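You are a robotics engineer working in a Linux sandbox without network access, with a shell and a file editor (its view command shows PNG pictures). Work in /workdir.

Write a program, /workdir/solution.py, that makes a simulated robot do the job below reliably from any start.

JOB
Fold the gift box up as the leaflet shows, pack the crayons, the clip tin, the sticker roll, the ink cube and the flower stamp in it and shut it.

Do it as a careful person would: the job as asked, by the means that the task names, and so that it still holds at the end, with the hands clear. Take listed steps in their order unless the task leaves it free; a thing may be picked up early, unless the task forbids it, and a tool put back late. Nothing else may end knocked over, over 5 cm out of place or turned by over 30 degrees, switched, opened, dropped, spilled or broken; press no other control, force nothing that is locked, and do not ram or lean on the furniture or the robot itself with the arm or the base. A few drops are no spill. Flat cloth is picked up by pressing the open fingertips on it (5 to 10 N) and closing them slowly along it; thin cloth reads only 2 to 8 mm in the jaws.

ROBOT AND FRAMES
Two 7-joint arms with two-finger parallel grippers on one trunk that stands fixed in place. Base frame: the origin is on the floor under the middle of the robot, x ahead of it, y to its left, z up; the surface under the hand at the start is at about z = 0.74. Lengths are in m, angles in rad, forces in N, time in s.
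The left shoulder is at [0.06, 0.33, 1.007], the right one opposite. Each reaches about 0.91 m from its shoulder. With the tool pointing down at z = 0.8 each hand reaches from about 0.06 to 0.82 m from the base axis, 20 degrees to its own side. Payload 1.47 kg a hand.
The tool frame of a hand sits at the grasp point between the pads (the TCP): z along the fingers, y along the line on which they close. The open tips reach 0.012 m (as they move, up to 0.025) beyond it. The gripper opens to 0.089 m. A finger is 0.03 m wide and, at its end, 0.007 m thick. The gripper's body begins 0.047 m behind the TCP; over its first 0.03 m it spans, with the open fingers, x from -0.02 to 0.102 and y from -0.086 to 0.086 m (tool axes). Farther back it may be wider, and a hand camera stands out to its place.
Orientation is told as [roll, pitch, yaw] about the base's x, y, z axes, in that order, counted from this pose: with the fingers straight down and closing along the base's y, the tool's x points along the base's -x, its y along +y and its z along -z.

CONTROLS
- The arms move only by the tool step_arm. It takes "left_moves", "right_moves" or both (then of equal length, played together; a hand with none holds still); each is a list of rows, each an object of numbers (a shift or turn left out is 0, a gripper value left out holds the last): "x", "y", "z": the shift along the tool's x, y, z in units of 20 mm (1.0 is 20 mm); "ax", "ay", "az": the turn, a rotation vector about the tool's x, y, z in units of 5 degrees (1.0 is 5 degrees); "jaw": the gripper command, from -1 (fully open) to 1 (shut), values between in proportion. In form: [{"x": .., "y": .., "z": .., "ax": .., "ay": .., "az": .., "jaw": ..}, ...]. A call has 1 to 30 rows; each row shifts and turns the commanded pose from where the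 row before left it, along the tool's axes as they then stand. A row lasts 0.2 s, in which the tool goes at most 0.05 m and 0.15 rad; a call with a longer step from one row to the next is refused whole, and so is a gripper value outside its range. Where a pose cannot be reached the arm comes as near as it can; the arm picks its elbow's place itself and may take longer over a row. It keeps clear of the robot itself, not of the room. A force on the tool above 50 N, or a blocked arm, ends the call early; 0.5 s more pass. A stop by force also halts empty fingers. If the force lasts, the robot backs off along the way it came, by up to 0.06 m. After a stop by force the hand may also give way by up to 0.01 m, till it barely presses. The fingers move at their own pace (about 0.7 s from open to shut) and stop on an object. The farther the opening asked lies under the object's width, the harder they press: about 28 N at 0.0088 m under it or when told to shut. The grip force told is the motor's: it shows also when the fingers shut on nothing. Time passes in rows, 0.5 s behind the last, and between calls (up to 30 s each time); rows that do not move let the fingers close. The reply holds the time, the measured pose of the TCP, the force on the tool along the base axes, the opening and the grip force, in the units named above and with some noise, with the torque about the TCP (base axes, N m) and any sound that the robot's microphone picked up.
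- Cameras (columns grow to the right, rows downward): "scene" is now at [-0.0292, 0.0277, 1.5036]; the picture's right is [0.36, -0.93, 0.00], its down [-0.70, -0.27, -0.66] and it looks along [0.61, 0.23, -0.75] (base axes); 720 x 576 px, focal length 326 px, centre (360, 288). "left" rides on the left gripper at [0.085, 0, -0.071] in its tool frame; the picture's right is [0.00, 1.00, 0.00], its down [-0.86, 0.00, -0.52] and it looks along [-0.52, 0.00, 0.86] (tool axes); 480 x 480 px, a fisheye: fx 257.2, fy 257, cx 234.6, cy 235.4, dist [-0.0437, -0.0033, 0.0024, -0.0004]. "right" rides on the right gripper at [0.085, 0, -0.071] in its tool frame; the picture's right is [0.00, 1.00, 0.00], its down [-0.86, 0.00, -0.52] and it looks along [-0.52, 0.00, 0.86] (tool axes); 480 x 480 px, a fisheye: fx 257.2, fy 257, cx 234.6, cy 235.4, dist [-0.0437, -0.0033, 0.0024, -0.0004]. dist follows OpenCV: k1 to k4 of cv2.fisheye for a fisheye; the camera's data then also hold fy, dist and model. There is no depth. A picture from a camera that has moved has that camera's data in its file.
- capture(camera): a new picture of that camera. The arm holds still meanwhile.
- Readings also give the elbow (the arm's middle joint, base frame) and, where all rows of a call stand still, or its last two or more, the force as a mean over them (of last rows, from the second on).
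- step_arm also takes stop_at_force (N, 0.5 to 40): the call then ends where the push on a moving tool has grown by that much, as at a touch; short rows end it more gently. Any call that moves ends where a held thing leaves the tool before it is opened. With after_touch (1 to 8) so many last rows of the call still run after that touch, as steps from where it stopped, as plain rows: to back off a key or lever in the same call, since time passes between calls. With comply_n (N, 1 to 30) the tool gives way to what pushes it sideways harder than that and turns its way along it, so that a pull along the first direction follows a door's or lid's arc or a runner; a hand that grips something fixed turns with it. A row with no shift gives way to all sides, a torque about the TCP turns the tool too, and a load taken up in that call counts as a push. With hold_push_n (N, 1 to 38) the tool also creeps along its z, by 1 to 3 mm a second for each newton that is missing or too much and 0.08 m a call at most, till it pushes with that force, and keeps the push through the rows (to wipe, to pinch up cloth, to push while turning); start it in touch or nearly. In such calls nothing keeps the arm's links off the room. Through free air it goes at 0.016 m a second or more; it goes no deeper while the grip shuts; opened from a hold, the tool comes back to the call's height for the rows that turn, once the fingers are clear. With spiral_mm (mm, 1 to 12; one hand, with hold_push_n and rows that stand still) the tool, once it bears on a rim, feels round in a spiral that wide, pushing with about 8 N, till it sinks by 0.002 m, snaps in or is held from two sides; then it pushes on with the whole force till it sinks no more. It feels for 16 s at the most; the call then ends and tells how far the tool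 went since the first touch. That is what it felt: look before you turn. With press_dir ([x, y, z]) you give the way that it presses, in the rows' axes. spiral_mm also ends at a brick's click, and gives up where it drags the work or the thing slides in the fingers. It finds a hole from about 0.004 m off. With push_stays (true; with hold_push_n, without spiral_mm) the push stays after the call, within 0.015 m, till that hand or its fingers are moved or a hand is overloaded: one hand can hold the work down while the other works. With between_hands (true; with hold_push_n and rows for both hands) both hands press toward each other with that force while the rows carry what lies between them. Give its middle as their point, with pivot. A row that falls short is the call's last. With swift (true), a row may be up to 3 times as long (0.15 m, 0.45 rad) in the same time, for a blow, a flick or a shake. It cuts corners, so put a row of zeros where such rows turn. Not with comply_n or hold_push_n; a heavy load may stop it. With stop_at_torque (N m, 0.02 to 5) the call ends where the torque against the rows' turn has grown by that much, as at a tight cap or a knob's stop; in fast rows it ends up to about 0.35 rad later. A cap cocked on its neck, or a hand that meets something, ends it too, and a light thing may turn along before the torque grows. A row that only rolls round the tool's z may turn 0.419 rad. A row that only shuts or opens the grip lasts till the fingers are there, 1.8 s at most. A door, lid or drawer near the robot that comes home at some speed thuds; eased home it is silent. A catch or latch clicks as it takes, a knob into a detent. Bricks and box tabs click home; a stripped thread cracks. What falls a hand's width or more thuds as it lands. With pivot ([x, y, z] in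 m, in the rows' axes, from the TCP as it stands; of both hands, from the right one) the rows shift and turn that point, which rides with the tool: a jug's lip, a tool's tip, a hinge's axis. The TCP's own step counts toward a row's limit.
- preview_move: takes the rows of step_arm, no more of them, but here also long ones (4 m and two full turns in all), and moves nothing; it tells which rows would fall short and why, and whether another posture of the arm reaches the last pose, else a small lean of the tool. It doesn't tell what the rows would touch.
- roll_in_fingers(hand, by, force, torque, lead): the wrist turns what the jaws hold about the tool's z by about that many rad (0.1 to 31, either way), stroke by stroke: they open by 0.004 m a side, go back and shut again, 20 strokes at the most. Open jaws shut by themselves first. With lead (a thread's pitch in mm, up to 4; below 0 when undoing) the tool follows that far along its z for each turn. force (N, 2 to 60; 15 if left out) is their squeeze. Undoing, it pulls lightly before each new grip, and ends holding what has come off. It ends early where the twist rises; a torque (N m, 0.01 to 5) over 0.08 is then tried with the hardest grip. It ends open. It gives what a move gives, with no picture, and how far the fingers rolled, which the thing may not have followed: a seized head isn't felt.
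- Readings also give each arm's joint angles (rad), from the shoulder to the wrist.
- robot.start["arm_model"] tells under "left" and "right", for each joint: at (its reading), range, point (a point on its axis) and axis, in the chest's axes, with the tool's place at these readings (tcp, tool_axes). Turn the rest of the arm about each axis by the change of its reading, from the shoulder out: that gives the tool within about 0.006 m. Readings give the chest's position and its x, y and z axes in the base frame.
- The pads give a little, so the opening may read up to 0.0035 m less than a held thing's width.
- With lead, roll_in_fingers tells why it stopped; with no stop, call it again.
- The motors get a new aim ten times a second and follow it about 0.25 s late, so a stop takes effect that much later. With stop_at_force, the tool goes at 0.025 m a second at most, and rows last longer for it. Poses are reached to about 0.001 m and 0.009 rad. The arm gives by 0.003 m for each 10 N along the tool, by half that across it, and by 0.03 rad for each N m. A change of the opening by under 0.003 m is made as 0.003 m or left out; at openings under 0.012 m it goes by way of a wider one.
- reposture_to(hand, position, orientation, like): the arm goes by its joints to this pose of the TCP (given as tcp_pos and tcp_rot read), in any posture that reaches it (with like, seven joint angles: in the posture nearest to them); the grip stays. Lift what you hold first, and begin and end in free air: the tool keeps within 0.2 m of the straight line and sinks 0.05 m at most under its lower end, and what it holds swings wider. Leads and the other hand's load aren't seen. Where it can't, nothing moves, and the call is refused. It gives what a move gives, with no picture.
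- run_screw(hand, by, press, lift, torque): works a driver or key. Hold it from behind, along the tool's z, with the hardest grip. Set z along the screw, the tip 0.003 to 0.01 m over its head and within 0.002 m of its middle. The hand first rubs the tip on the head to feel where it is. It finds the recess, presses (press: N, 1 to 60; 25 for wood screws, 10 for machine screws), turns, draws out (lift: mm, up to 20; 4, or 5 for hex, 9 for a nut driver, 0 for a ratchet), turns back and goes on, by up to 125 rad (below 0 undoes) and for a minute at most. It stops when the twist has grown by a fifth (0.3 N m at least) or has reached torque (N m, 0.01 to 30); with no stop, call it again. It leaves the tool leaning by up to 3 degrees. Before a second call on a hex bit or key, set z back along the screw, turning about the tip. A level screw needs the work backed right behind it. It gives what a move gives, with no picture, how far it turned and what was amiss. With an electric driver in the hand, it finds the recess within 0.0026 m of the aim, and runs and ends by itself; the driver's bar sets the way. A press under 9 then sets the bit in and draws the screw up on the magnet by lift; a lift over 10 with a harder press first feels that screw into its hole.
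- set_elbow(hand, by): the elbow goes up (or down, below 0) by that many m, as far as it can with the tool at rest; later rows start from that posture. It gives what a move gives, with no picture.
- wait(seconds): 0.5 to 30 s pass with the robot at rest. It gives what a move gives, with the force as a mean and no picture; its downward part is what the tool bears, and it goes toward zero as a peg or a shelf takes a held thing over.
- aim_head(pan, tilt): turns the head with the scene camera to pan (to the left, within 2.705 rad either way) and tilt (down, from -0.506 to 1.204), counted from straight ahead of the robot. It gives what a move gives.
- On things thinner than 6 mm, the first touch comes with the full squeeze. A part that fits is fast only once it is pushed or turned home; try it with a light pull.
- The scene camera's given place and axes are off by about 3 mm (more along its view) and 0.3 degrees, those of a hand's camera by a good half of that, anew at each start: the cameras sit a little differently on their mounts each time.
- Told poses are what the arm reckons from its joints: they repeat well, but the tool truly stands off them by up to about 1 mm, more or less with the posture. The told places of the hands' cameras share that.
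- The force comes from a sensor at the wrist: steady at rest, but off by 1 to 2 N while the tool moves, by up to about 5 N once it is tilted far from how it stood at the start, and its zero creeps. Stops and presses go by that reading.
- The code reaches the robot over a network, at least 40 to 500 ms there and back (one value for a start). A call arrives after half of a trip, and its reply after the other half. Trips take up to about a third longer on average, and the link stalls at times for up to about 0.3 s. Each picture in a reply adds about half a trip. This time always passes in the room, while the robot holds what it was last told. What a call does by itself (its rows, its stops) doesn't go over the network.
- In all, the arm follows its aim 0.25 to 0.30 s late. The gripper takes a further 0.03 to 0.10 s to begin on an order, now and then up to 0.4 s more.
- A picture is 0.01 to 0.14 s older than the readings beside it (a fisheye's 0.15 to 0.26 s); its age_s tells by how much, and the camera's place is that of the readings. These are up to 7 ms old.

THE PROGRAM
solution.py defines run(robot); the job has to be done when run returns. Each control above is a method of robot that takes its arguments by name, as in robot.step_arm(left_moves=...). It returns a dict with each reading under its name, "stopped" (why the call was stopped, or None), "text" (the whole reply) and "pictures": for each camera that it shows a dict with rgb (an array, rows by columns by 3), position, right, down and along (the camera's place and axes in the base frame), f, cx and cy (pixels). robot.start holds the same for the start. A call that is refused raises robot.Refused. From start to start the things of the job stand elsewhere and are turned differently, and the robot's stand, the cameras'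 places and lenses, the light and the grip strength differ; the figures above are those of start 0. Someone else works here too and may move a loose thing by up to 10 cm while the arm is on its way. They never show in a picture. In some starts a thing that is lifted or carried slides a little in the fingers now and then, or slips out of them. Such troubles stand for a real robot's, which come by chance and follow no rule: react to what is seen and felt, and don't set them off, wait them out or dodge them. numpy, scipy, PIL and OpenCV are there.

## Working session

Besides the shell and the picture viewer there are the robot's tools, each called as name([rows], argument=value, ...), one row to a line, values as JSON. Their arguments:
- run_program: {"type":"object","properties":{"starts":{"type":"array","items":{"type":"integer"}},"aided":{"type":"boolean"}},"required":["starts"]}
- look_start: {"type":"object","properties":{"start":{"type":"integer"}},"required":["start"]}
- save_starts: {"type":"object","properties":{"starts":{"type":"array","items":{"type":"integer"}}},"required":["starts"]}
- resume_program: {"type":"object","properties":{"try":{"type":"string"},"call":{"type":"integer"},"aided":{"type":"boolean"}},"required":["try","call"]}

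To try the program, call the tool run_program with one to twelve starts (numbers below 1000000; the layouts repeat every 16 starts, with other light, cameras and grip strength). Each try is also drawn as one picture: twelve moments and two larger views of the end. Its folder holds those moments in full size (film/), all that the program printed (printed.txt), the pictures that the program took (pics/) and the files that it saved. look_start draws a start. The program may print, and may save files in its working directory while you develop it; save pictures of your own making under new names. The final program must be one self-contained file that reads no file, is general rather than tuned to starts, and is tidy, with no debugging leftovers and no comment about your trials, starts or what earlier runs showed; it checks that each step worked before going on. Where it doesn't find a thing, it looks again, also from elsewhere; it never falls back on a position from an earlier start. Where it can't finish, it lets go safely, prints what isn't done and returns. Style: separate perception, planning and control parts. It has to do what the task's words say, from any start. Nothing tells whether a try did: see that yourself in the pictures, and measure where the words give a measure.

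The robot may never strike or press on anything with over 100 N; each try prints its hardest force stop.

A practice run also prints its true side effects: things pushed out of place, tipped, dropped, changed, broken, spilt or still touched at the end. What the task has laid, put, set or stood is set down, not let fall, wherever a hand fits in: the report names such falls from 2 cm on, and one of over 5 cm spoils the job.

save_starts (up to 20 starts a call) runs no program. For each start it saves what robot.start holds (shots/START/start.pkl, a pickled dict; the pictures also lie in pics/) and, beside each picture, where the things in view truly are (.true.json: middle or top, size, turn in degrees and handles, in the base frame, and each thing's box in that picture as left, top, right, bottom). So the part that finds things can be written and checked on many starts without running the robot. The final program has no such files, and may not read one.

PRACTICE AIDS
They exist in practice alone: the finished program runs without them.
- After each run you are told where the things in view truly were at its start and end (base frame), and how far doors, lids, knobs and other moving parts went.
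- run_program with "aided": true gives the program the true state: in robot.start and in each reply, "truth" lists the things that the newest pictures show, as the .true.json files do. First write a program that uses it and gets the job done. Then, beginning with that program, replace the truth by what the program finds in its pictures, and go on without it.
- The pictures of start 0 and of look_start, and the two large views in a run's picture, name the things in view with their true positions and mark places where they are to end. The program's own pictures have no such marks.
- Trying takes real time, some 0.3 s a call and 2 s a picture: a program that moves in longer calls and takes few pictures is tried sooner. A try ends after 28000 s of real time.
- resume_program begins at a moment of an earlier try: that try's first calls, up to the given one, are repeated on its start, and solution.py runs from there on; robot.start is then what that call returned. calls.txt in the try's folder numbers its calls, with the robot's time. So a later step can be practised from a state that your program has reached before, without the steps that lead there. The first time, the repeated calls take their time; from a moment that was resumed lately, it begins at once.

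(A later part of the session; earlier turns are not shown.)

View /workdir/tmp/a.png

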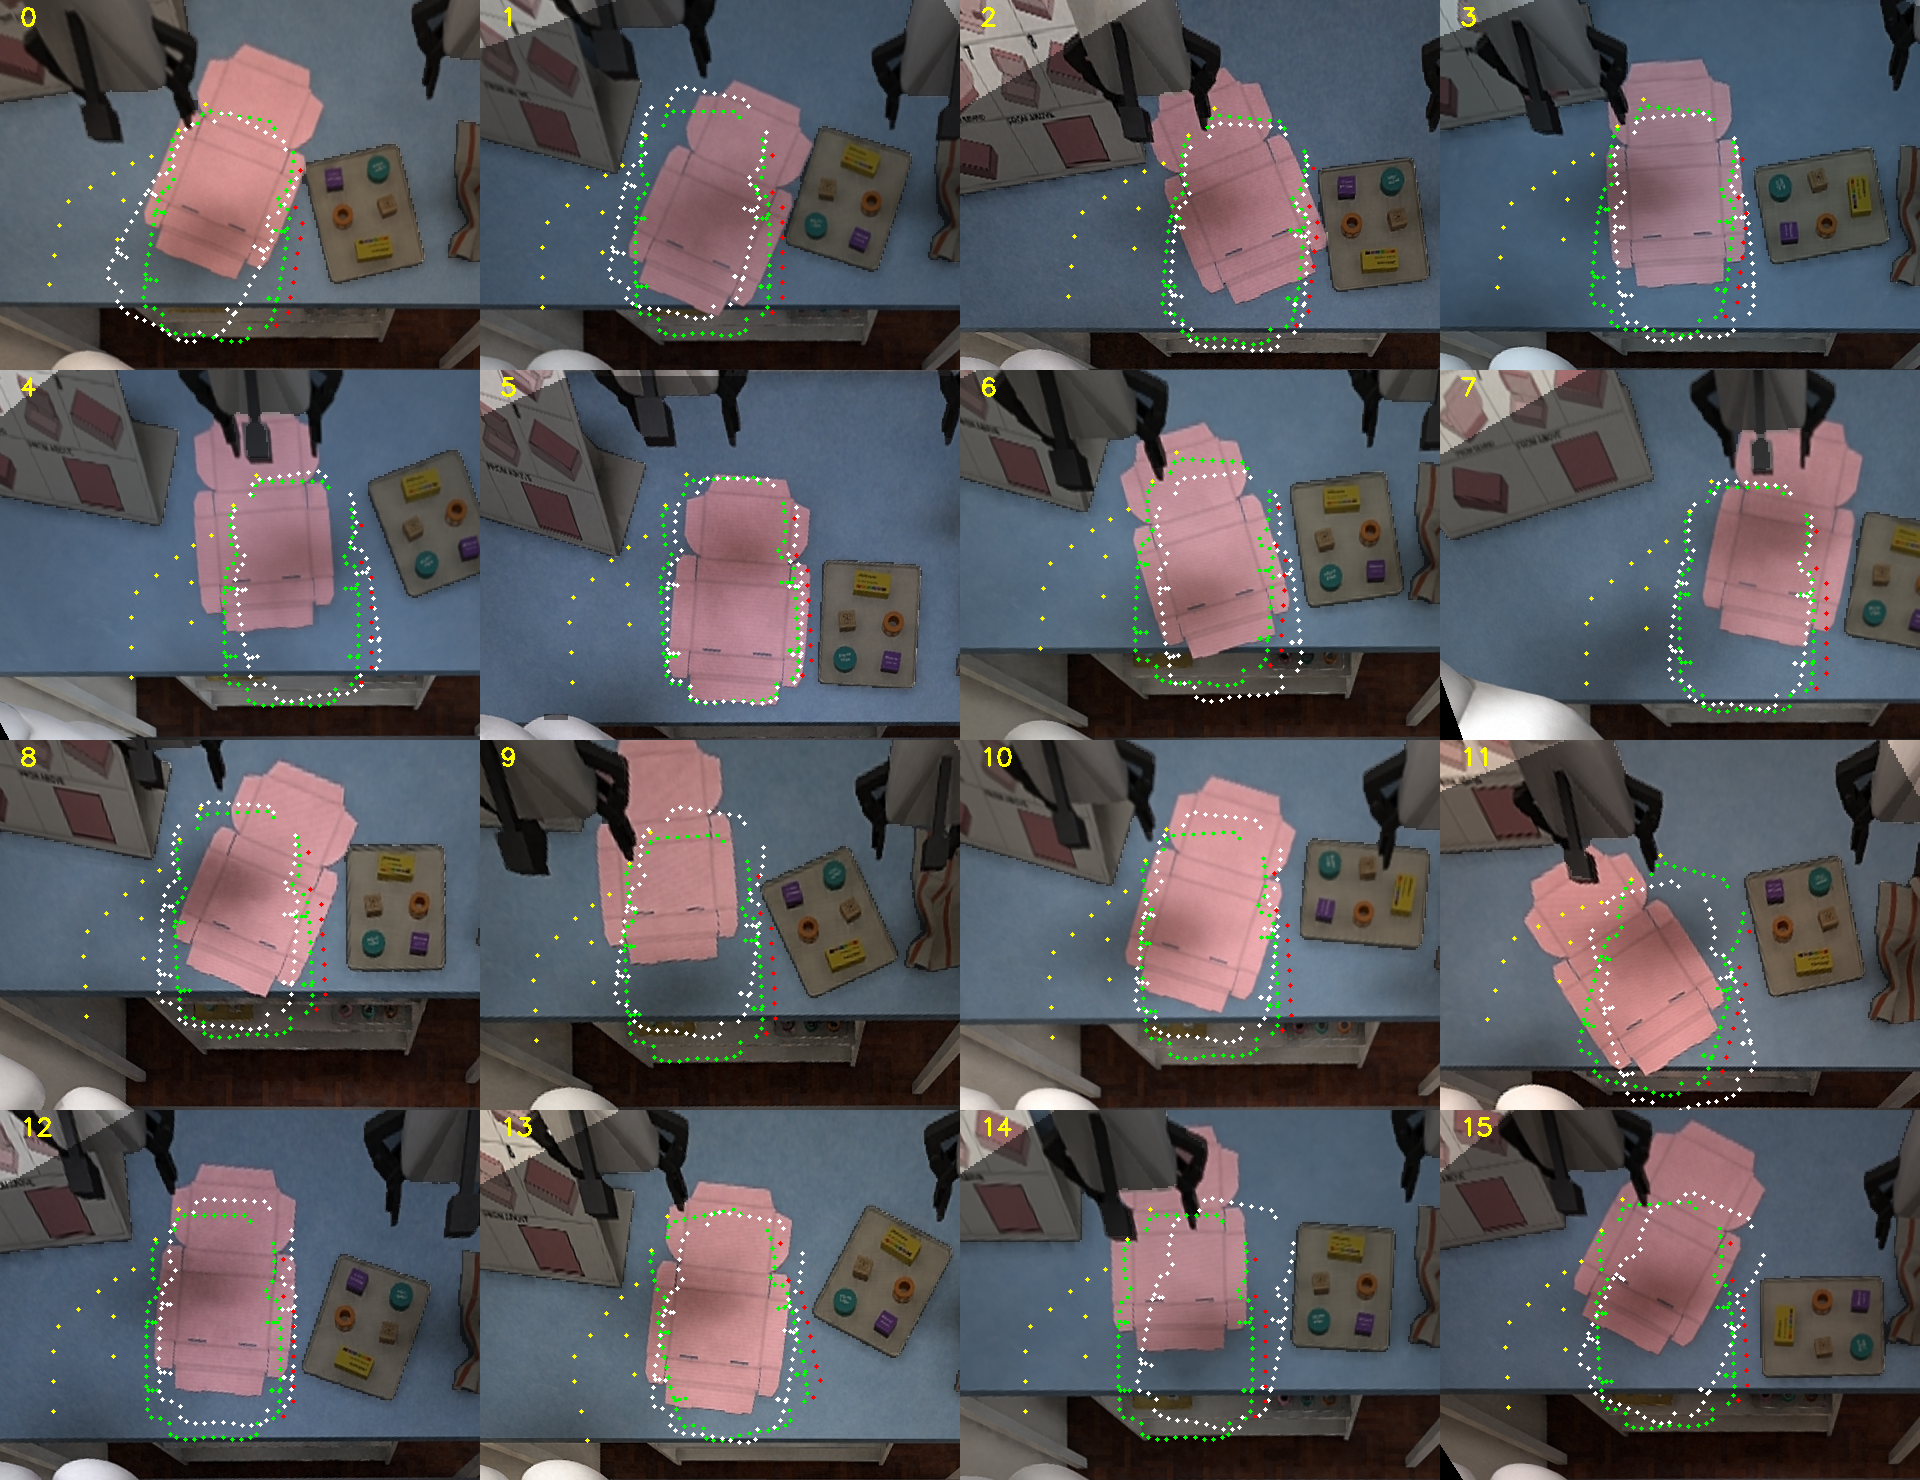

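```bash
cd /workdir && ls . src tmp && cat src/p0_geometry.py
```

```text
.:
core.py
e1.py
e10.py
e11.py
e12.py
e13.py
e14.py
e15.py
e16.py
e2.py
e3.py
e4.py
e5.py
e6.py
e7.py
e8.py
e9.py
kin.py
last.sh
lib0.py
mk.sh
pics
pr.sh
runs
shots
solution.py
src
start0
steps.py
tmp
tools_sheet.py

src:
p0_geometry.py
p1_see.py
p2_plan.py

tmp:
a.png
b.png
data.pkl
fit.py
fit2.py
lay.py
rect.py
rows.pkl
s.png
sheetpk.py
t1.py
t2.py
t3.py
t4.py
t5.py
t6.py
tv.py
"""Fold the gift box, pack the five things in it and shut it.

Parts: geometry, perception, planning, control (the hands, then the steps of the job), run.
Lengths are in mm, angles in degrees, forces in N. The table frame is the base frame lifted to
the table top. The box frame lies under the middle of the box's floor, with u toward the lid,
v to the left and z up.
"""
import itertools
import re
from collections import namedtuple

import cv2
import numpy as np
from scipy import ndimage
from scipy.optimize import least_squares
from scipy.spatial.transform import Rotation

# ======================================================================================
# Geometry
# ======================================================================================

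U, V, Z = np.eye(3)
TABLE_TOP = np.array([0.0, 0.0, 740.0])
TOOL_DOWN = np.diag([-1.0, 1.0, -1.0])
SIDE = {"left": 1, "right": -1}
OTHER = {"left": "right", "right": "left"}

CARD = 2.8
SKIN = CARD / 2
HALF_DEPTH, HALF_WIDTH = 71.6, 91.6
WALL, EAR_HINGE = 42.9, 68.3
LID_LENGTH, LID_HALF_WIDTH = 132.5, 87.7
FRONT_HINGE = -U * HALF_DEPTH + Z * SKIN
BACK_HINGE = U * HALF_DEPTH + Z * SKIN


class Failed(Exception):
    """A step did not work."""


def vec(*values):
    return np.array(values, float)


def sind(angle):
    return np.sin(np.radians(angle))


def cosd(angle):
    return np.cos(np.radians(angle))


def wrap(angle, period=360):
    return (angle + period / 2) % period - period / 2


def turn(axis, angle):
    return Rotation.from_rotvec(axis * np.radians(angle)).as_matrix()


def ori(yaw=0.0, roll=0.0, pitch=0.0):
    """Tool axes: turned by yaw, then leaned; roll points the fingers to +v, pitch to -u."""
    return turn(V, pitch) @ turn(U, roll) @ turn(Z, yaw) @ TOOL_DOWN


def polar(hinge, out, angle, along, off=0.0):
    """Point of a panel that lay toward `out` and is raised by `angle`, `off` from its middle."""
    return (hinge + (out * cosd(angle) + Z * sind(angle)) * along
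            + (Z * cosd(angle) - out * sind(angle)) * off)


def placed(points, place):
    """Box-frame points in the table frame, for a box at (x, y, yaw) or an array of such."""
    x, y, yaw = (np.asarray(place, float)[..., i, None] for i in range(3))
    u, v, z = np.asarray(points, float).T
    c, s = cosd(yaw), sind(yaw)
    return np.stack([x + c * u - s * v, y + s * u + c * v, z + 0 * x], -1)


# A panel's corners are those of the flat blank; the edge from the last to the first is its hinge.
Panel = namedtuple("Panel", "parent out corners")


def blank_panels():
    def across(*half):
        return [(u, -v) for u, v in half] + list(half[::-1])

    panels = {
        "floor": Panel(None, U, across((-71.6, 91.6), (71.6, 91.6))),
        "front": Panel("floor", -U, across((-71.6, 91.5), (-114.8, 91.5))),
        "rim": Panel("front", -U, across((-114.8, 88.3), (-121.3, 88.3))),
        "inner": Panel("rim", -U, across((-121.3, 88.3), (-163, 86), (-163, 66), (-166, 64),
                                         (-166, 35), (-163, 33))),
        "back": Panel("floor", U, across((71.6, 91.5), (114.5, 91.5))),
        "lid": Panel("back", U, across((114.5, 87.7), (243, 87.7), (247, 81))),
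        "tuck": Panel("lid", U, across((247, 81), (282, 70))),
    }
    for hand, s in SIDE.items():
        for name, parent, out, corners in (
            (" side", "floor", V * s, [(-68.3, 91.6), (-68.3, 134.5), (68.3, 134.5), (68.3, 91.6)]),
            (" front ear", hand + " side", -U,
             [(-68.3, 94.5), (-124.5, 94.5), (-124.5, 122.5), (-103, 132.5), (-68.3, 132.5)]),
            (" back ear", hand + " side", U,
             [(68.3, 94.5), (118.5, 94.5), (118.5, 122.5), (98, 132.5), (68.3, 132.5)]),
            (" wing", "lid", V * s, [(120, 87.7), (126, 100), (139, 111), (158, 122), (226, 122), (238, 87.7)]),
        ):
            panels[hand + name] = Panel(parent, out, [(u, v * s) for u, v in corners])
    return panels


PANELS = blank_panels()


def rim_points(panel, spacing=5.0):
    """Points along a flat panel's edges, the outward direction at each, and which lie on its hinge."""
    corners = np.c_[panel.corners, np.full(len(panel.corners), SKIN)]
    ends = np.roll(corners, -1, axis=0)
    sense = np.sign(np.cross(corners, ends)[:, 2].sum())
    points, outs, hinge = [], [], []
    for k, (a, b) in enumerate(zip(corners, ends)):
        length = np.linalg.norm(b - a)
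        count = max(1, round(length / spacing))
        points += [a + (b - a) * (i + 0.5) / count for i in range(count)]
        outs += [np.cross(b - a, Z) * sense / length] * count
        hinge += [k == len(corners) - 1] * count
    return np.array(points), np.array(outs), np.array(hinge)


RIMS = {name: rim_points(panel) for name, panel in PANELS.items()}


def panel_frames(folds):
    """(rotation, shift) that takes each panel from the flat blank to the box frame."""
    frames = {"floor": (np.eye(3), np.zeros(3))}
    for name, panel in PANELS.items():
        if panel.parent:
            rotation, shift = frames[panel.parent]
            hinge = vec(*panel.corners[0], SKIN)
            fold = turn(np.cross(panel.out, Z), folds.get(name, 0.0))
            frames[name] = rotation @ fold, rotation @ (hinge - fold @ hinge) + shift
    return frames


class Box:
    """What is known of the box: its place (x, y, yaw), the angle of each fold, and how well seen."""

    def __init__(self, place, folds=()):
        self.place, self.folds, self.support = vec(*place), dict(folds), {}

    def angle(self, name):
        return self.folds.get(name, 0.0)

    def with_folds(self, folds):
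        return Box(self.place, {**self.folds, **folds})

    def points(self, flat_points=None):
        """Table-frame places of points given per panel on the flat blank; by default all edges."""
        frames = panel_frames(self.folds)
        flat_points = flat_points or {name: rim[0] for name, rim in RIMS.items()}
        return placed(np.vstack([p @ frames[n][0].T + frames[n][1] for n, p in flat_points.items()]), self.place)


# The things in packing order. `coloured` is how far the colour reaches down from the top.
Thing = namedtuple("Thing", "length width height coloured round")
THINGS = {
    "crayons": Thing(70, 38, 18, 18, False),
    "clip tin": Thing(46, 46, 18, 16, True),
    "sticker roll": Thing(40, 40, 19, 14, True),
    "ink cube": Thing(34, 34, 19, 10, False),
    "flower stamp": Thing(32, 32, 20, 16, False),
}


def footprint(thing, yaw):
    """Points round a thing's outline, from its middle."""
    rays = np.c_[cosd(np.arange(0, 360, 7.5)), sind(np.arange(0, 360, 7.5))]
    rays = rays if thing.round else rays / np.abs(rays).max(1, keepdims=True)
    return np.c_[rays * [thing.length / 2, thing.width / 2], np.zeros(len(rays))] @ turn(Z, yaw).T


class Pose(namedtuple("Pose", "tip axes opening", defaults=(None, None))):
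    """The point midway between the fingertips, the tool's axes and the opening; None keeps the last."""

    def shifted(self, by):
        return self._replace(tip=self.tip + by)

    def backed(self, distance):
        return self.shifted(-self.axes[:, 2] * distance)

    def opened(self, opening):
        return self._replace(opening=opening)

    def swung(self, rotation, centre):
        return Pose(rotation @ (self.tip - centre) + centre, rotation @ self.axes, self.opening)


def pad_at(point, axes, opening, facing):
    """The pose that puts the tip of the pad which looks toward `facing` at `point`."""
    across = axes[:, 1] * (1 if axes[:, 1] @ facing < 0 else -1)
    return Pose(point - across * opening / 2, axes, opening)


def tip_drop(axes, opening=0.0):
    """How far the fingertips' lowest corner lies under their middle."""
    return abs(axes[2, 0]) * 15.6 + abs(axes[2, 1]) * (4.6 + opening / 2)
```

```bash
cd /workdir && cat src/p1_see.py
```

```text
# ======================================================================================
# Perception
# ======================================================================================

# Colours as hue (middle, half range) and strength (from, full, up to) in log-chromaticity,
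# after the picture is balanced so that the table top has the chromaticity TABLE_CHROMA.
TABLE_CHROMA = vec(-0.17, 0.14)
COLOURS = {
    "table": (140, 30, 0.06, 0.14, 0.5),
    "card": (4, 26, 0.1, 0.22, 0.8),
    "crayons": (-85, 17, 0.2, 0.45, 9),
    "clip tin": (185, 24, 0.25, 0.45, 9),
    "sticker roll": (-52, 19, 0.4, 0.62, 9),
    "ink cube": (55, 28, 0.12, 0.35, 9),
    "flower stamp": (-56, 20, 0.16, 0.33, 0.62),
}


def sample(image, pixels):
    """Image values at pixel positions; 0 outside the image."""
    return ndimage.map_coordinates(np.asarray(image, np.float32), np.moveaxis(pixels, -1, 0)[::-1], order=1)


def ramp(values, low, high):
    return np.clip((values - low) / (high - low), 0, 1)


def largest_blob(mask):
    labels, count = ndimage.label(mask)
    return labels == 1 + np.argmax(np.bincount(labels.ravel())[1:]) if count else mask


class View:
    """A picture and its camera. `mount` corrects the camera's given place (mm) and axes (degrees)."""

    def __init__(self, picture, mount=(0.0,) * 6):
        self.picture = picture
        self.focal = vec(picture["f"], picture.get("fy", picture["f"]))
        self.centre = vec(picture["cx"], picture["cy"])
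        self.dist = picture["dist"] if picture.get("model") == "fisheye" else None
        self.set_mount(mount)
        rgb = cv2.GaussianBlur(np.asarray(picture["rgb"], np.float32), (0, 0), 0.7)
        self.pink = (rgb[..., 0] + rgb[..., 2]) / 2 - rgb[..., 1]
        self.lit = ramp(rgb.max(2), 35, 60)
        chroma = np.log((rgb[..., ::2] + 8) / (rgb[..., 1:2] + 8))
        blue = (chroma[..., 1] - chroma[..., 0]) * (self.lit == 1) * (np.abs(chroma.sum(2)) < 0.3)
        chroma += TABLE_CHROMA - np.median(chroma[blue >= np.percentile(blue, 98) - 0.07], 0)
        self.hue = np.degrees(np.arctan2(chroma[..., 1], chroma[..., 0]))
        self.strength = np.linalg.norm(chroma, axis=2)

    def set_mount(self, mount):
        axes = np.array([self.picture[k] for k in ("right", "down", "along")], float).T
        self.position = np.array(self.picture["position"]) * 1000 - TABLE_TOP + axes @ mount[:3]
        self.axes = axes @ Rotation.from_rotvec(np.radians(mount[3:])).as_matrix()

    def colour(self, name):
        """For each pixel, how surely (0 to 1) it has the named colour."""
        hue, spread, low, full, high = COLOURS[name]
        return (self.lit * ramp(np.abs(wrap(self.hue - hue)), spread + 4, spread - 4)
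                * ramp(self.strength, low, full) * ramp(self.strength, high + 0.1, high - 0.1))

    def project(self, points):
        q = (points - self.position) @ self.axes
        if self.dist is None:
            scale = 1 / np.maximum(q[..., 2], 1e-6)
        else:
            radius = np.maximum(np.hypot(q[..., 0], q[..., 1]), 1e-9)
            angle = np.minimum(np.arctan2(radius, q[..., 2]), 1.5)
            scale = angle * np.polyval([*self.dist[::-1], 1.0], angle ** 2) / radius
        return self.centre + self.focal * q[..., :2] * scale[..., None]

    def from_above(self, image, origin, shape, cell, height):
        """`image` laid on the level plane at `height`: a grid with x along rows and y along columns."""
        x, y = np.indices(shape) * cell + np.reshape(origin, (2, 1, 1))
        return sample(image, self.project(np.stack([x, y, np.full(shape, height)], -1)))


class Edges:
    """The box's edges that a view should show: its outline, and cut edges as grey lines on pink."""

    def __init__(self, view, box):
        self.view = view
        home = Box((0, 0, 0), box.folds)
        eye = turn(Z, -box.place[2]) @ (view.position - vec(*box.place[:2], 0))
        frames = panel_frames(box.folds)
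        cover = np.zeros(view.pink.shape, np.uint8)
        for name, (points, _, _) in RIMS.items():
            outline = view.project(box.points({name: points}))
            cv2.fillPoly(cover, [np.round(outline * 8).astype(np.int32)], 1, shift=3)
        cover = cover.astype(np.float32)
        self.flat, normals, lines, owners = {}, [], [], []
        for name, (points, outs, hinge) in RIMS.items():
            there = home.points({name: points})
            sight = (eye - there) @ frames[name][0]
            sight /= np.linalg.norm(sight, axis=1, keepdims=True)
            pixels, along, outward = (view.project(box.points({name: points + d}))
                                      for d in (0, np.cross(Z, outs), outs))
            normal = (along - pixels)[:, ::-1] * [1, -1]
            normal /= np.maximum(np.linalg.norm(normal, axis=1, keepdims=True), 1e-9)
            normal *= np.sign(((outward - pixels) * normal).sum(1, keepdims=True))
            inside, outside, beyond = (sample(cover, pixels + normal * d) > 0.5 for d in (-4, 3.5, 6))
            line = inside & outside & beyond & ~hinge & (there[:, 2] > 25) & ((sight * outs).sum(1) > 0.5)
            if line.any():
                line[line] = ~self.covered(there[line], eye, frames, name)
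            step = inside & ~outside & ~beyond & (np.abs(sight[:, 2]) > 0.2)
            keep = line | step
            on_face = np.sign(sight[:, 2:]) * Z * SKIN + outs * hinge[:, None]
            self.flat[name] = (points + on_face * step[:, None])[keep]
            normals.append(normal[keep])
            lines.append(line[keep])
            owners += [name] * keep.sum()
        self.normals, self.lines, self.owners = np.vstack(normals), np.concatenate(lines), np.array(owners)

    @staticmethod
    def covered(points, eye, frames, own):
        """Which points another panel hides from the eye."""
        hidden = np.zeros(len(points), bool)
        for name, (rotation, shift) in frames.items():
            start, end = (points - shift) @ rotation - Z * SKIN, (eye - shift) @ rotation - Z * SKIN
            for i in np.flatnonzero(start[:, 2] * end[2] < 0) if name != own else ():
                hit = start[i] + (end - start[i]) * start[i, 2] / (start[i, 2] - end[2])
                hidden[i] |= cv2.pointPolygonTest(np.float32(PANELS[name].corners), tuple(hit[:2]), True) > -2
        return hidden

    def pixels(self, box):
        return self.view.project(box.points(self.flat))

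    def contrast(self, box, offsets):
        """How clearly the picture shows each edge point at these offsets along its normal."""
        at = self.pixels(box)[:, None] + self.normals[:, None] * offsets[:, None]
        pink = [sample(self.view.pink, at + self.normals[:, None] * d) for d in (-3, -1.5, 0, 1.5, 3)]
        return np.where(self.lines[:, None], np.minimum(pink[0], pink[4]) - pink[2], pink[1] - pink[3])

    def search(self, box, reach):
        """Find each edge point in the picture within `reach` pixels."""
        offsets = np.arange(-reach, reach + 0.01, 0.25)
        contrast = self.contrast(box, offsets)
        best = np.argmax(contrast * (1 - 0.3 * (offsets / reach) ** 2), axis=1)
        peak = contrast[np.arange(len(best)), best]
        weight = np.clip(contrast - 0.6 * peak[:, None], 0, None) * (np.abs(offsets - offsets[best, None]) < 2)
        shift = weight @ offsets / np.maximum(weight.sum(1), 1e-6)
        self.found = self.pixels(box) + self.normals * shift[:, None]
        self.seen = (peak > 8) & (np.abs(offsets[best]) < reach)
        return self

    def misfit(self, box):
        return ((self.pixels(box) - self.found) * self.normals).sum(1)

    def in_sight(self, box):
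        """Which edge points lie in the picture with no hand in front of them."""
        clear = self.view.colour("card") + self.view.colour("table")
        return sample(clear, self.pixels(box) - self.normals * 5) > 0.4


def fit_box(views, box, free=(), mount=None):
    """Refine the box's place, the `free` folds and, if it is given, the camera's mount.

    The result's `support` tells, for each panel and for "all", what share of its edges was seen.
    """
    def unpack(x):
        for view in views if mount is not None else ():
            view.set_mount(x[-6:])
        return Box(x[:3], {**box.folds, **dict(zip(free, x[3:]))})

    def residuals(x):
        trial = unpack(x)
        return np.concatenate([e.misfit(trial)[e.seen] for e in edges] + [(x - start) / leeway])

    start = vec(*box.place, *map(box.angle, free), *(() if mount is None else mount))
    leeway = vec(30, 30, 10, *[5] * len(free), *(() if mount is None else (1.0,) * 3 + (0.1,) * 3))
    x = start
    for reach, stride in ((12, 0.5), (7, 1.0), (4, 1.0), (3, 1.0)):
        edges = [Edges(view, unpack(x)).search(unpack(x), reach) for view in views]
        bounds = x - leeway * stride * 1.5, x + leeway * stride * 1.5
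        x = least_squares(residuals, x, bounds=bounds, x_scale=leeway, loss="soft_l1", f_scale=reach / 6, max_nfev=8).x
    fitted = unpack(x)
    good = np.concatenate([e.seen & (np.abs(e.misfit(fitted)) < 1.8) for e in edges])
    due = good | np.concatenate([e.in_sight(fitted) for e in edges])
    owners = np.concatenate([e.owners for e in edges])
    fitted.support = {n: good[owners == n].sum() / max(due[owners == n].sum(), 4) for n in PANELS}
    fitted.support["all"] = good.sum() / max(due.sum(), 0.4 * len(due), 1)
    if mount is not None:
        mount[:] = x[-6:]
    return fitted


def search_box(view, box, shift, twist):
    """The place, within `shift` and `twist` of the box's, where its outline matches best."""
    mask = largest_blob(ndimage.binary_closing(view.colour("card") > 0.5, iterations=2))
    near = np.float32(ramp(ndimage.distance_transform_edt(mask) + ndimage.distance_transform_edt(~mask), 10, 0))
    edges = Edges(view, box)
    outline = Box((0, 0, 0), box.folds).points(edges.flat)[~edges.lines][::4]
    steps = np.arange(-shift, shift + 1, 8.0)
    best = (-np.inf, box.place)
    for yaw in np.arange(-twist, twist + 1, 4.0):
        places = box.place + np.array(list(itertools.product(steps, steps, [yaw])))
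        score = sample(near, view.project(placed(outline, places))).sum(1)
        best = max(best, (score.max(), places[score.argmax()]), key=lambda b: b[0])
    return Box(best[1], box.folds)


def search_fold(views, box, name):
    """The box with the angle for one fold at which the pictures show its edges best."""
    def score(trial):
        return sum((np.clip(Edges(view, trial).contrast(trial, vec(-1.5, 0, 1.5)).max(1), 0, 16) - 7).sum()
                   for view in views)

    return max((box.with_folds({name: a}) for a in range(-40 if "ear" in name else 0, 116, 6)), key=score)


class TableMap:
    """The table from above: where the blank lies, and the room to other things and to the table's edge."""

    ORIGIN, SHAPE, CELL = (80, -600), (250, 375), 4.0

    def __init__(self, view):
        table, card = (view.from_above(view.colour(n), self.ORIGIN, self.SHAPE, self.CELL, SKIN) > 0.5
                       for n in ("table", "card"))
        blank = ndimage.binary_fill_holes(largest_blob(ndimage.binary_closing(card)))
        table = ndimage.binary_opening(table)
        bare = largest_blob(table | ndimage.binary_dilation(blank))
        top = np.zeros(self.SHAPE, np.uint8)
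        if (bare & table).any():
            cv2.fillConvexPoly(top, cv2.convexHull(cv2.findNonZero(np.uint8(bare & table))), 1)
        top = top > 0
        things = ndimage.binary_opening(ndimage.binary_erosion(top, iterations=2) & ~bare, np.ones((3, 3)))
        self.room = np.float32(self._depth(~things))
        self.edge = np.float32(self._depth(top))
        self.blank_area = blank.sum() * self.CELL ** 2
        self.blank_middle = np.argwhere(blank).mean(0) * self.CELL + self.ORIGIN if blank.any() else None

    def _depth(self, mask):
        return (ndimage.distance_transform_edt(mask) - ndimage.distance_transform_edt(~mask)) * self.CELL

    def read(self, grid, points):
        return sample(grid, ((points[..., :2] - self.ORIGIN) / self.CELL)[..., ::-1])


def find_blank(view, table):
    """The flat blank in the scene camera's picture, or None."""
    if table.blank_area < 40000:
        return None
    box = search_box(view, Box((table.blank_middle[0] - 45, table.blank_middle[1], 0)), 72, 72)
    box = fit_box([view], box)
    return box if box.support["all"] > 0.7 else None


Found = namedtuple("Found", "place score")


def find_thing(view, name, around, radius, floor=3.0):
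    """The best match for the named thing within `radius` of a point: its (x, y, yaw) and a score."""
    thing = THINGS[name]
    height, colour = floor + thing.height - thing.coloured / 2, view.colour(name)
    corner = np.asarray(around[:2]) - radius
    rough = view.from_above(colour, corner, (int(radius),) * 2, 2.0, height)
    rough = ndimage.uniform_filter(rough, thing.width // 2) - ndimage.uniform_filter(rough, thing.length)
    peaks = np.argwhere(rough == ndimage.maximum_filter(rough, thing.width))
    best = Found(None, 0.0)
    for peak in sorted(peaks, key=lambda p: -rough[tuple(p)])[:3]:
        middle = corner + peak * 2.0
        patch = view.from_above(colour, middle - 70, (141, 141), 1.0, height)
        smear = (middle - view.position[:2]) * thing.coloured / 2 / (view.position[2] - height)
        for yaw in [0] if thing.round else range(0, 90 if thing.length == thing.width else 180, 3):
            outline = footprint(thing, yaw)[:, :2]
            hull = cv2.convexHull(np.int32(np.round((np.vstack([outline + smear, outline - smear]) + 55) * 8))[:, ::-1])
            body = cv2.fillConvexPoly(np.zeros((111, 111), np.uint8), hull, 1, shift=3)
            ring = cv2.dilate(body, np.ones((13, 13))) - body
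            match = cv2.matchTemplate(patch, np.float32(body / body.sum() - ring / ring.sum()), cv2.TM_CCORR)
            if match.max() > best.score:
                shift = np.array(np.unravel_index(match.argmax(), match.shape)) - 15
                best = Found(vec(*(middle + shift), yaw), match.max())
    return best
```

```bash
cd /workdir && cat src/p2_plan.py
```

```text
# ======================================================================================
# Planning
# ======================================================================================

SHOULDER = {"left": vec(60, 330, 267), "right": vec(60, -330, 267)}
WRIST_BACK, WRIST_ASIDE = 271.0, 76.0
ARM_FOLDED, ARM_STRETCHED = 134.0, 649.0
UPRIGHT = TOOL_DOWN

# Where the hands work round the box, in its frame: low at its right, and tall at its left.
LOW_ZONE = np.array([(u, -160, 0) for u in range(-90, 91, 30)] + [(-120, -140, 0), (120, -140, 0), (195, -140, 0)])
TALL_ZONE = np.array([(-110, 320, 0), (-50, 320, 0), (10, 320, 0), (60, 310, 0), (95, 270, 0), (130, 230, 0),
                      (155, 195, 0), (175, 160, 0), (235, 115, 0), (295, 70, 0), (0, 200, 0), (80, 200, 0)])
FOOTING = np.array([(-75, 92, 0), (-75, -92, 0), (0, 160, 0), (0, -160, 0), (282, 0, 0)])
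HARD_POSES = {
    "left": [Pose(vec(-115, 95, 10), UPRIGHT), Pose(vec(-80, 140, 65), ori(0, -10)), Pose(vec(115, 92, 10), UPRIGHT),
             Pose(vec(250, 0, 220), ori(90, -8))],
    "right": [Pose(vec(115, -92, 10), UPRIGHT), Pose(vec(92, -85, 72), UPRIGHT), Pose(vec(70, -50, 190), ori(90, 22)),
              Pose(vec(195, -50, 120), turn(V, -55) @ ori(90, 22)), Pose(vec(110, -60, 140), ori(30, 20)),
              Pose(vec(-32, 50, 60), ori(-180, 0, -14))],
}


def reach_margin(hand, pose, place=(0, 0, 0)):
    """By how much the arm's length allows this pose, for a box at `place` (or at each of many)."""
    wrist, ahead = np.moveaxis(placed([pose.backed(WRIST_BACK).tip, pose.backed(WRIST_BACK - 1).tip], place), -2, 0)
    offset = wrist - SHOULDER[hand]
    along = (offset * (ahead - wrist)).sum(-1)
    distance = np.hypot(np.sqrt((offset ** 2).sum(-1) - along ** 2) - WRIST_ASIDE, along)
    return np.minimum(ARM_STRETCHED - distance, distance - ARM_FOLDED)


def blank_outline():
    points = Box((0, 0, 0)).points()
    return points[(np.abs(points[:, 1]) > 105) | (np.abs(points[:, 0] - 60) > 190)][::4]


def place_margin(table, places):
    """The least spare room, to other things, the table's edge and the arms' reach, of a box at these places."""
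    margins = [table.read(table.room, placed(np.vstack([blank_outline(), LOW_ZONE, TALL_ZONE]), places)).min(-1),
               table.read(table.edge, placed(FOOTING, places)).min(-1) + 5]
    margins += [reach_margin(hand, pose, places) - 5 for hand, poses in HARD_POSES.items() for pose in poses]
    return np.min(margins, 0)


def choose_place(table):
    """The best place to work on the box, and its margin."""
    places = np.array(list(itertools.product(range(340, 580, 6), range(-40, 380, 6), range(-15, 16, 3))), float)
    margin = place_margin(table, places)
    best = np.argmax(np.minimum(margin, 30) + 0.1 * margin - 0.25 * np.abs(places[:, 2]))
    return places[best], margin[best]


def slide_route(table, start, goal):
    """Places by way of which the blank slides from start to goal, keeping off other things."""
    detours = np.array(list(itertools.product(range(-60, 61, 15), range(-60, 61, 15), (-12, -6, 0, 6, 12))), float)
    vias = (start + goal) / 2 + detours
    share = np.linspace(0.2, 1, 5)[:, None, None]
    route = np.concatenate([start + (vias - start) * share, goal + (vias - goal) * share])
    room = table.read(table.room, placed(blank_outline(), route)).min(-1)
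    footing = table.read(table.edge, placed(FOOTING[2:], route)).min(-1) - 20
    cost = np.clip(20 - np.minimum(room, footing), 0, None).sum(0) + 0.1 * np.linalg.norm(detours * [1, 1, 3], axis=1)
    return [vias[cost.argmin()], goal]


def slide_grips(places):
    """Poses, in the box's frame, from which both hands reach its side flaps at all these places."""
    grips = {}
    for hand, side in SIDE.items():
        options = []
        for u, roll, pitch in itertools.product((0, -30, -50), (8, 16, 25, 33), (0, -10, -20)):
            axes = turn(Z, -places[0][2]) @ ori(10 + 10 * side, -roll * side, pitch)
            pose = Pose(vec(u, 114 * side, CARD + tip_drop(axes)), axes, 0)
            margin = reach_margin(hand, pose.shifted(Z * 35), np.array(places)).min()
            options.append((min(margin, 40) + 0.2 * u + 0.5 * pitch - 0.3 * abs(roll - 20 + 6 * side), pose))
        grips[hand] = max(options, key=lambda option: option[0])[1]
    return grips


# Where each thing goes in the box: u, v and the yaw of the tool that sets it down.
SPOTS = {
    "crayons": (25, -44, -90),
    "clip tin": (23, 23, -90),
    "sticker roll": (-30, 49, -180),
    "ink cube": (-30, -5, -180),
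    "flower stamp": (-30, -54, -180),
}
GRIP_HEIGHT = 6.0
Transfer = namedtuple("Transfer", "pick put")


def hand_clearance(pose, points):
    """The distance of the nearest of these points from the hand's fingers, body and camera."""
    x, y, z = ((points - pose.tip) @ pose.axes).T
    y, back = np.abs(y) - pose.opening / 2, -z
    finger = np.max([np.abs(x) - 15, -y, y - 7 - 0.3 * back, -back], 0)
    body = np.max([np.abs(x) - 20, y - 42, 59 - back], 0)
    camera = np.max([-x, x - 102, y + pose.opening / 2 - 40, 59 - back], 0)
    return np.min([finger, body, camera])


def wrist_margin(tip, yaw, box):
    """By how many degrees the right wrist allows the tool this yaw at this point of the box's frame."""
    x, y, _ = placed([tip], box.place)[0] - SHOULDER["right"]
    behind = np.degrees(np.arctan2(y, x)) - yaw - box.place[2]
    return min(behind - 5, 300 - behind)


def plan_transfer(name, at, floor, box, others):
    """How to take the thing at (u, v, yaw) and set it down at its spot, clear of the box and the others."""
    thing = THINGS[name]
    obstacles = np.vstack([Box((0, 0, 0), box.folds).points()] + [
        footprint(THINGS[n], p[2]) * scale + vec(*p[:2], 4 + THINGS[n].height)
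        for n, p in others.items() for scale in (1, 0.6)])
    period = 15 if thing.round else 90 if thing.length == thing.width else 180
    options = []
    for lean, yaw, flip in itertools.product((0, 7, -7, 14, -14), np.arange(-240, 60, period), (0, 180)):
        yaw += 0 if thing.round else at[2] % period
        put_yaw = SPOTS[name][2] + flip
        pick, put = (Pose(vec(*point[:2], height + GRIP_HEIGHT + 8 * sind(abs(lean))), ori(a) @ turn(V, lean), opening)
                     for point, height, a, opening in ((at, floor, yaw, thing.width + 18),
                                                       (SPOTS[name], CARD, put_yaw, thing.width + 6)))
        reach = min(reach_margin("right", p.shifted(Z * up), box.place) for p, up in ((pick, 65), (put, 55)))
        if reach > 2 and min(wrist_margin(pick.tip, yaw, box), wrist_margin(put.tip, put_yaw, box)) > 0:
            cost = (max(0, 20 - reach) * 2 + abs(lean) + abs(yaw - put_yaw) / 30 + abs(yaw) / 30
                    + 3 * max(0, 8 - hand_clearance(pick, obstacles)) + 6 * max(0, 2 - hand_clearance(put, obstacles)))
            options.append((cost, Transfer(pick, put)))
    if not options:
        raise Failed(f"the {name} is out of reach")
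    return min(options, key=lambda option: option[0])[1]
```

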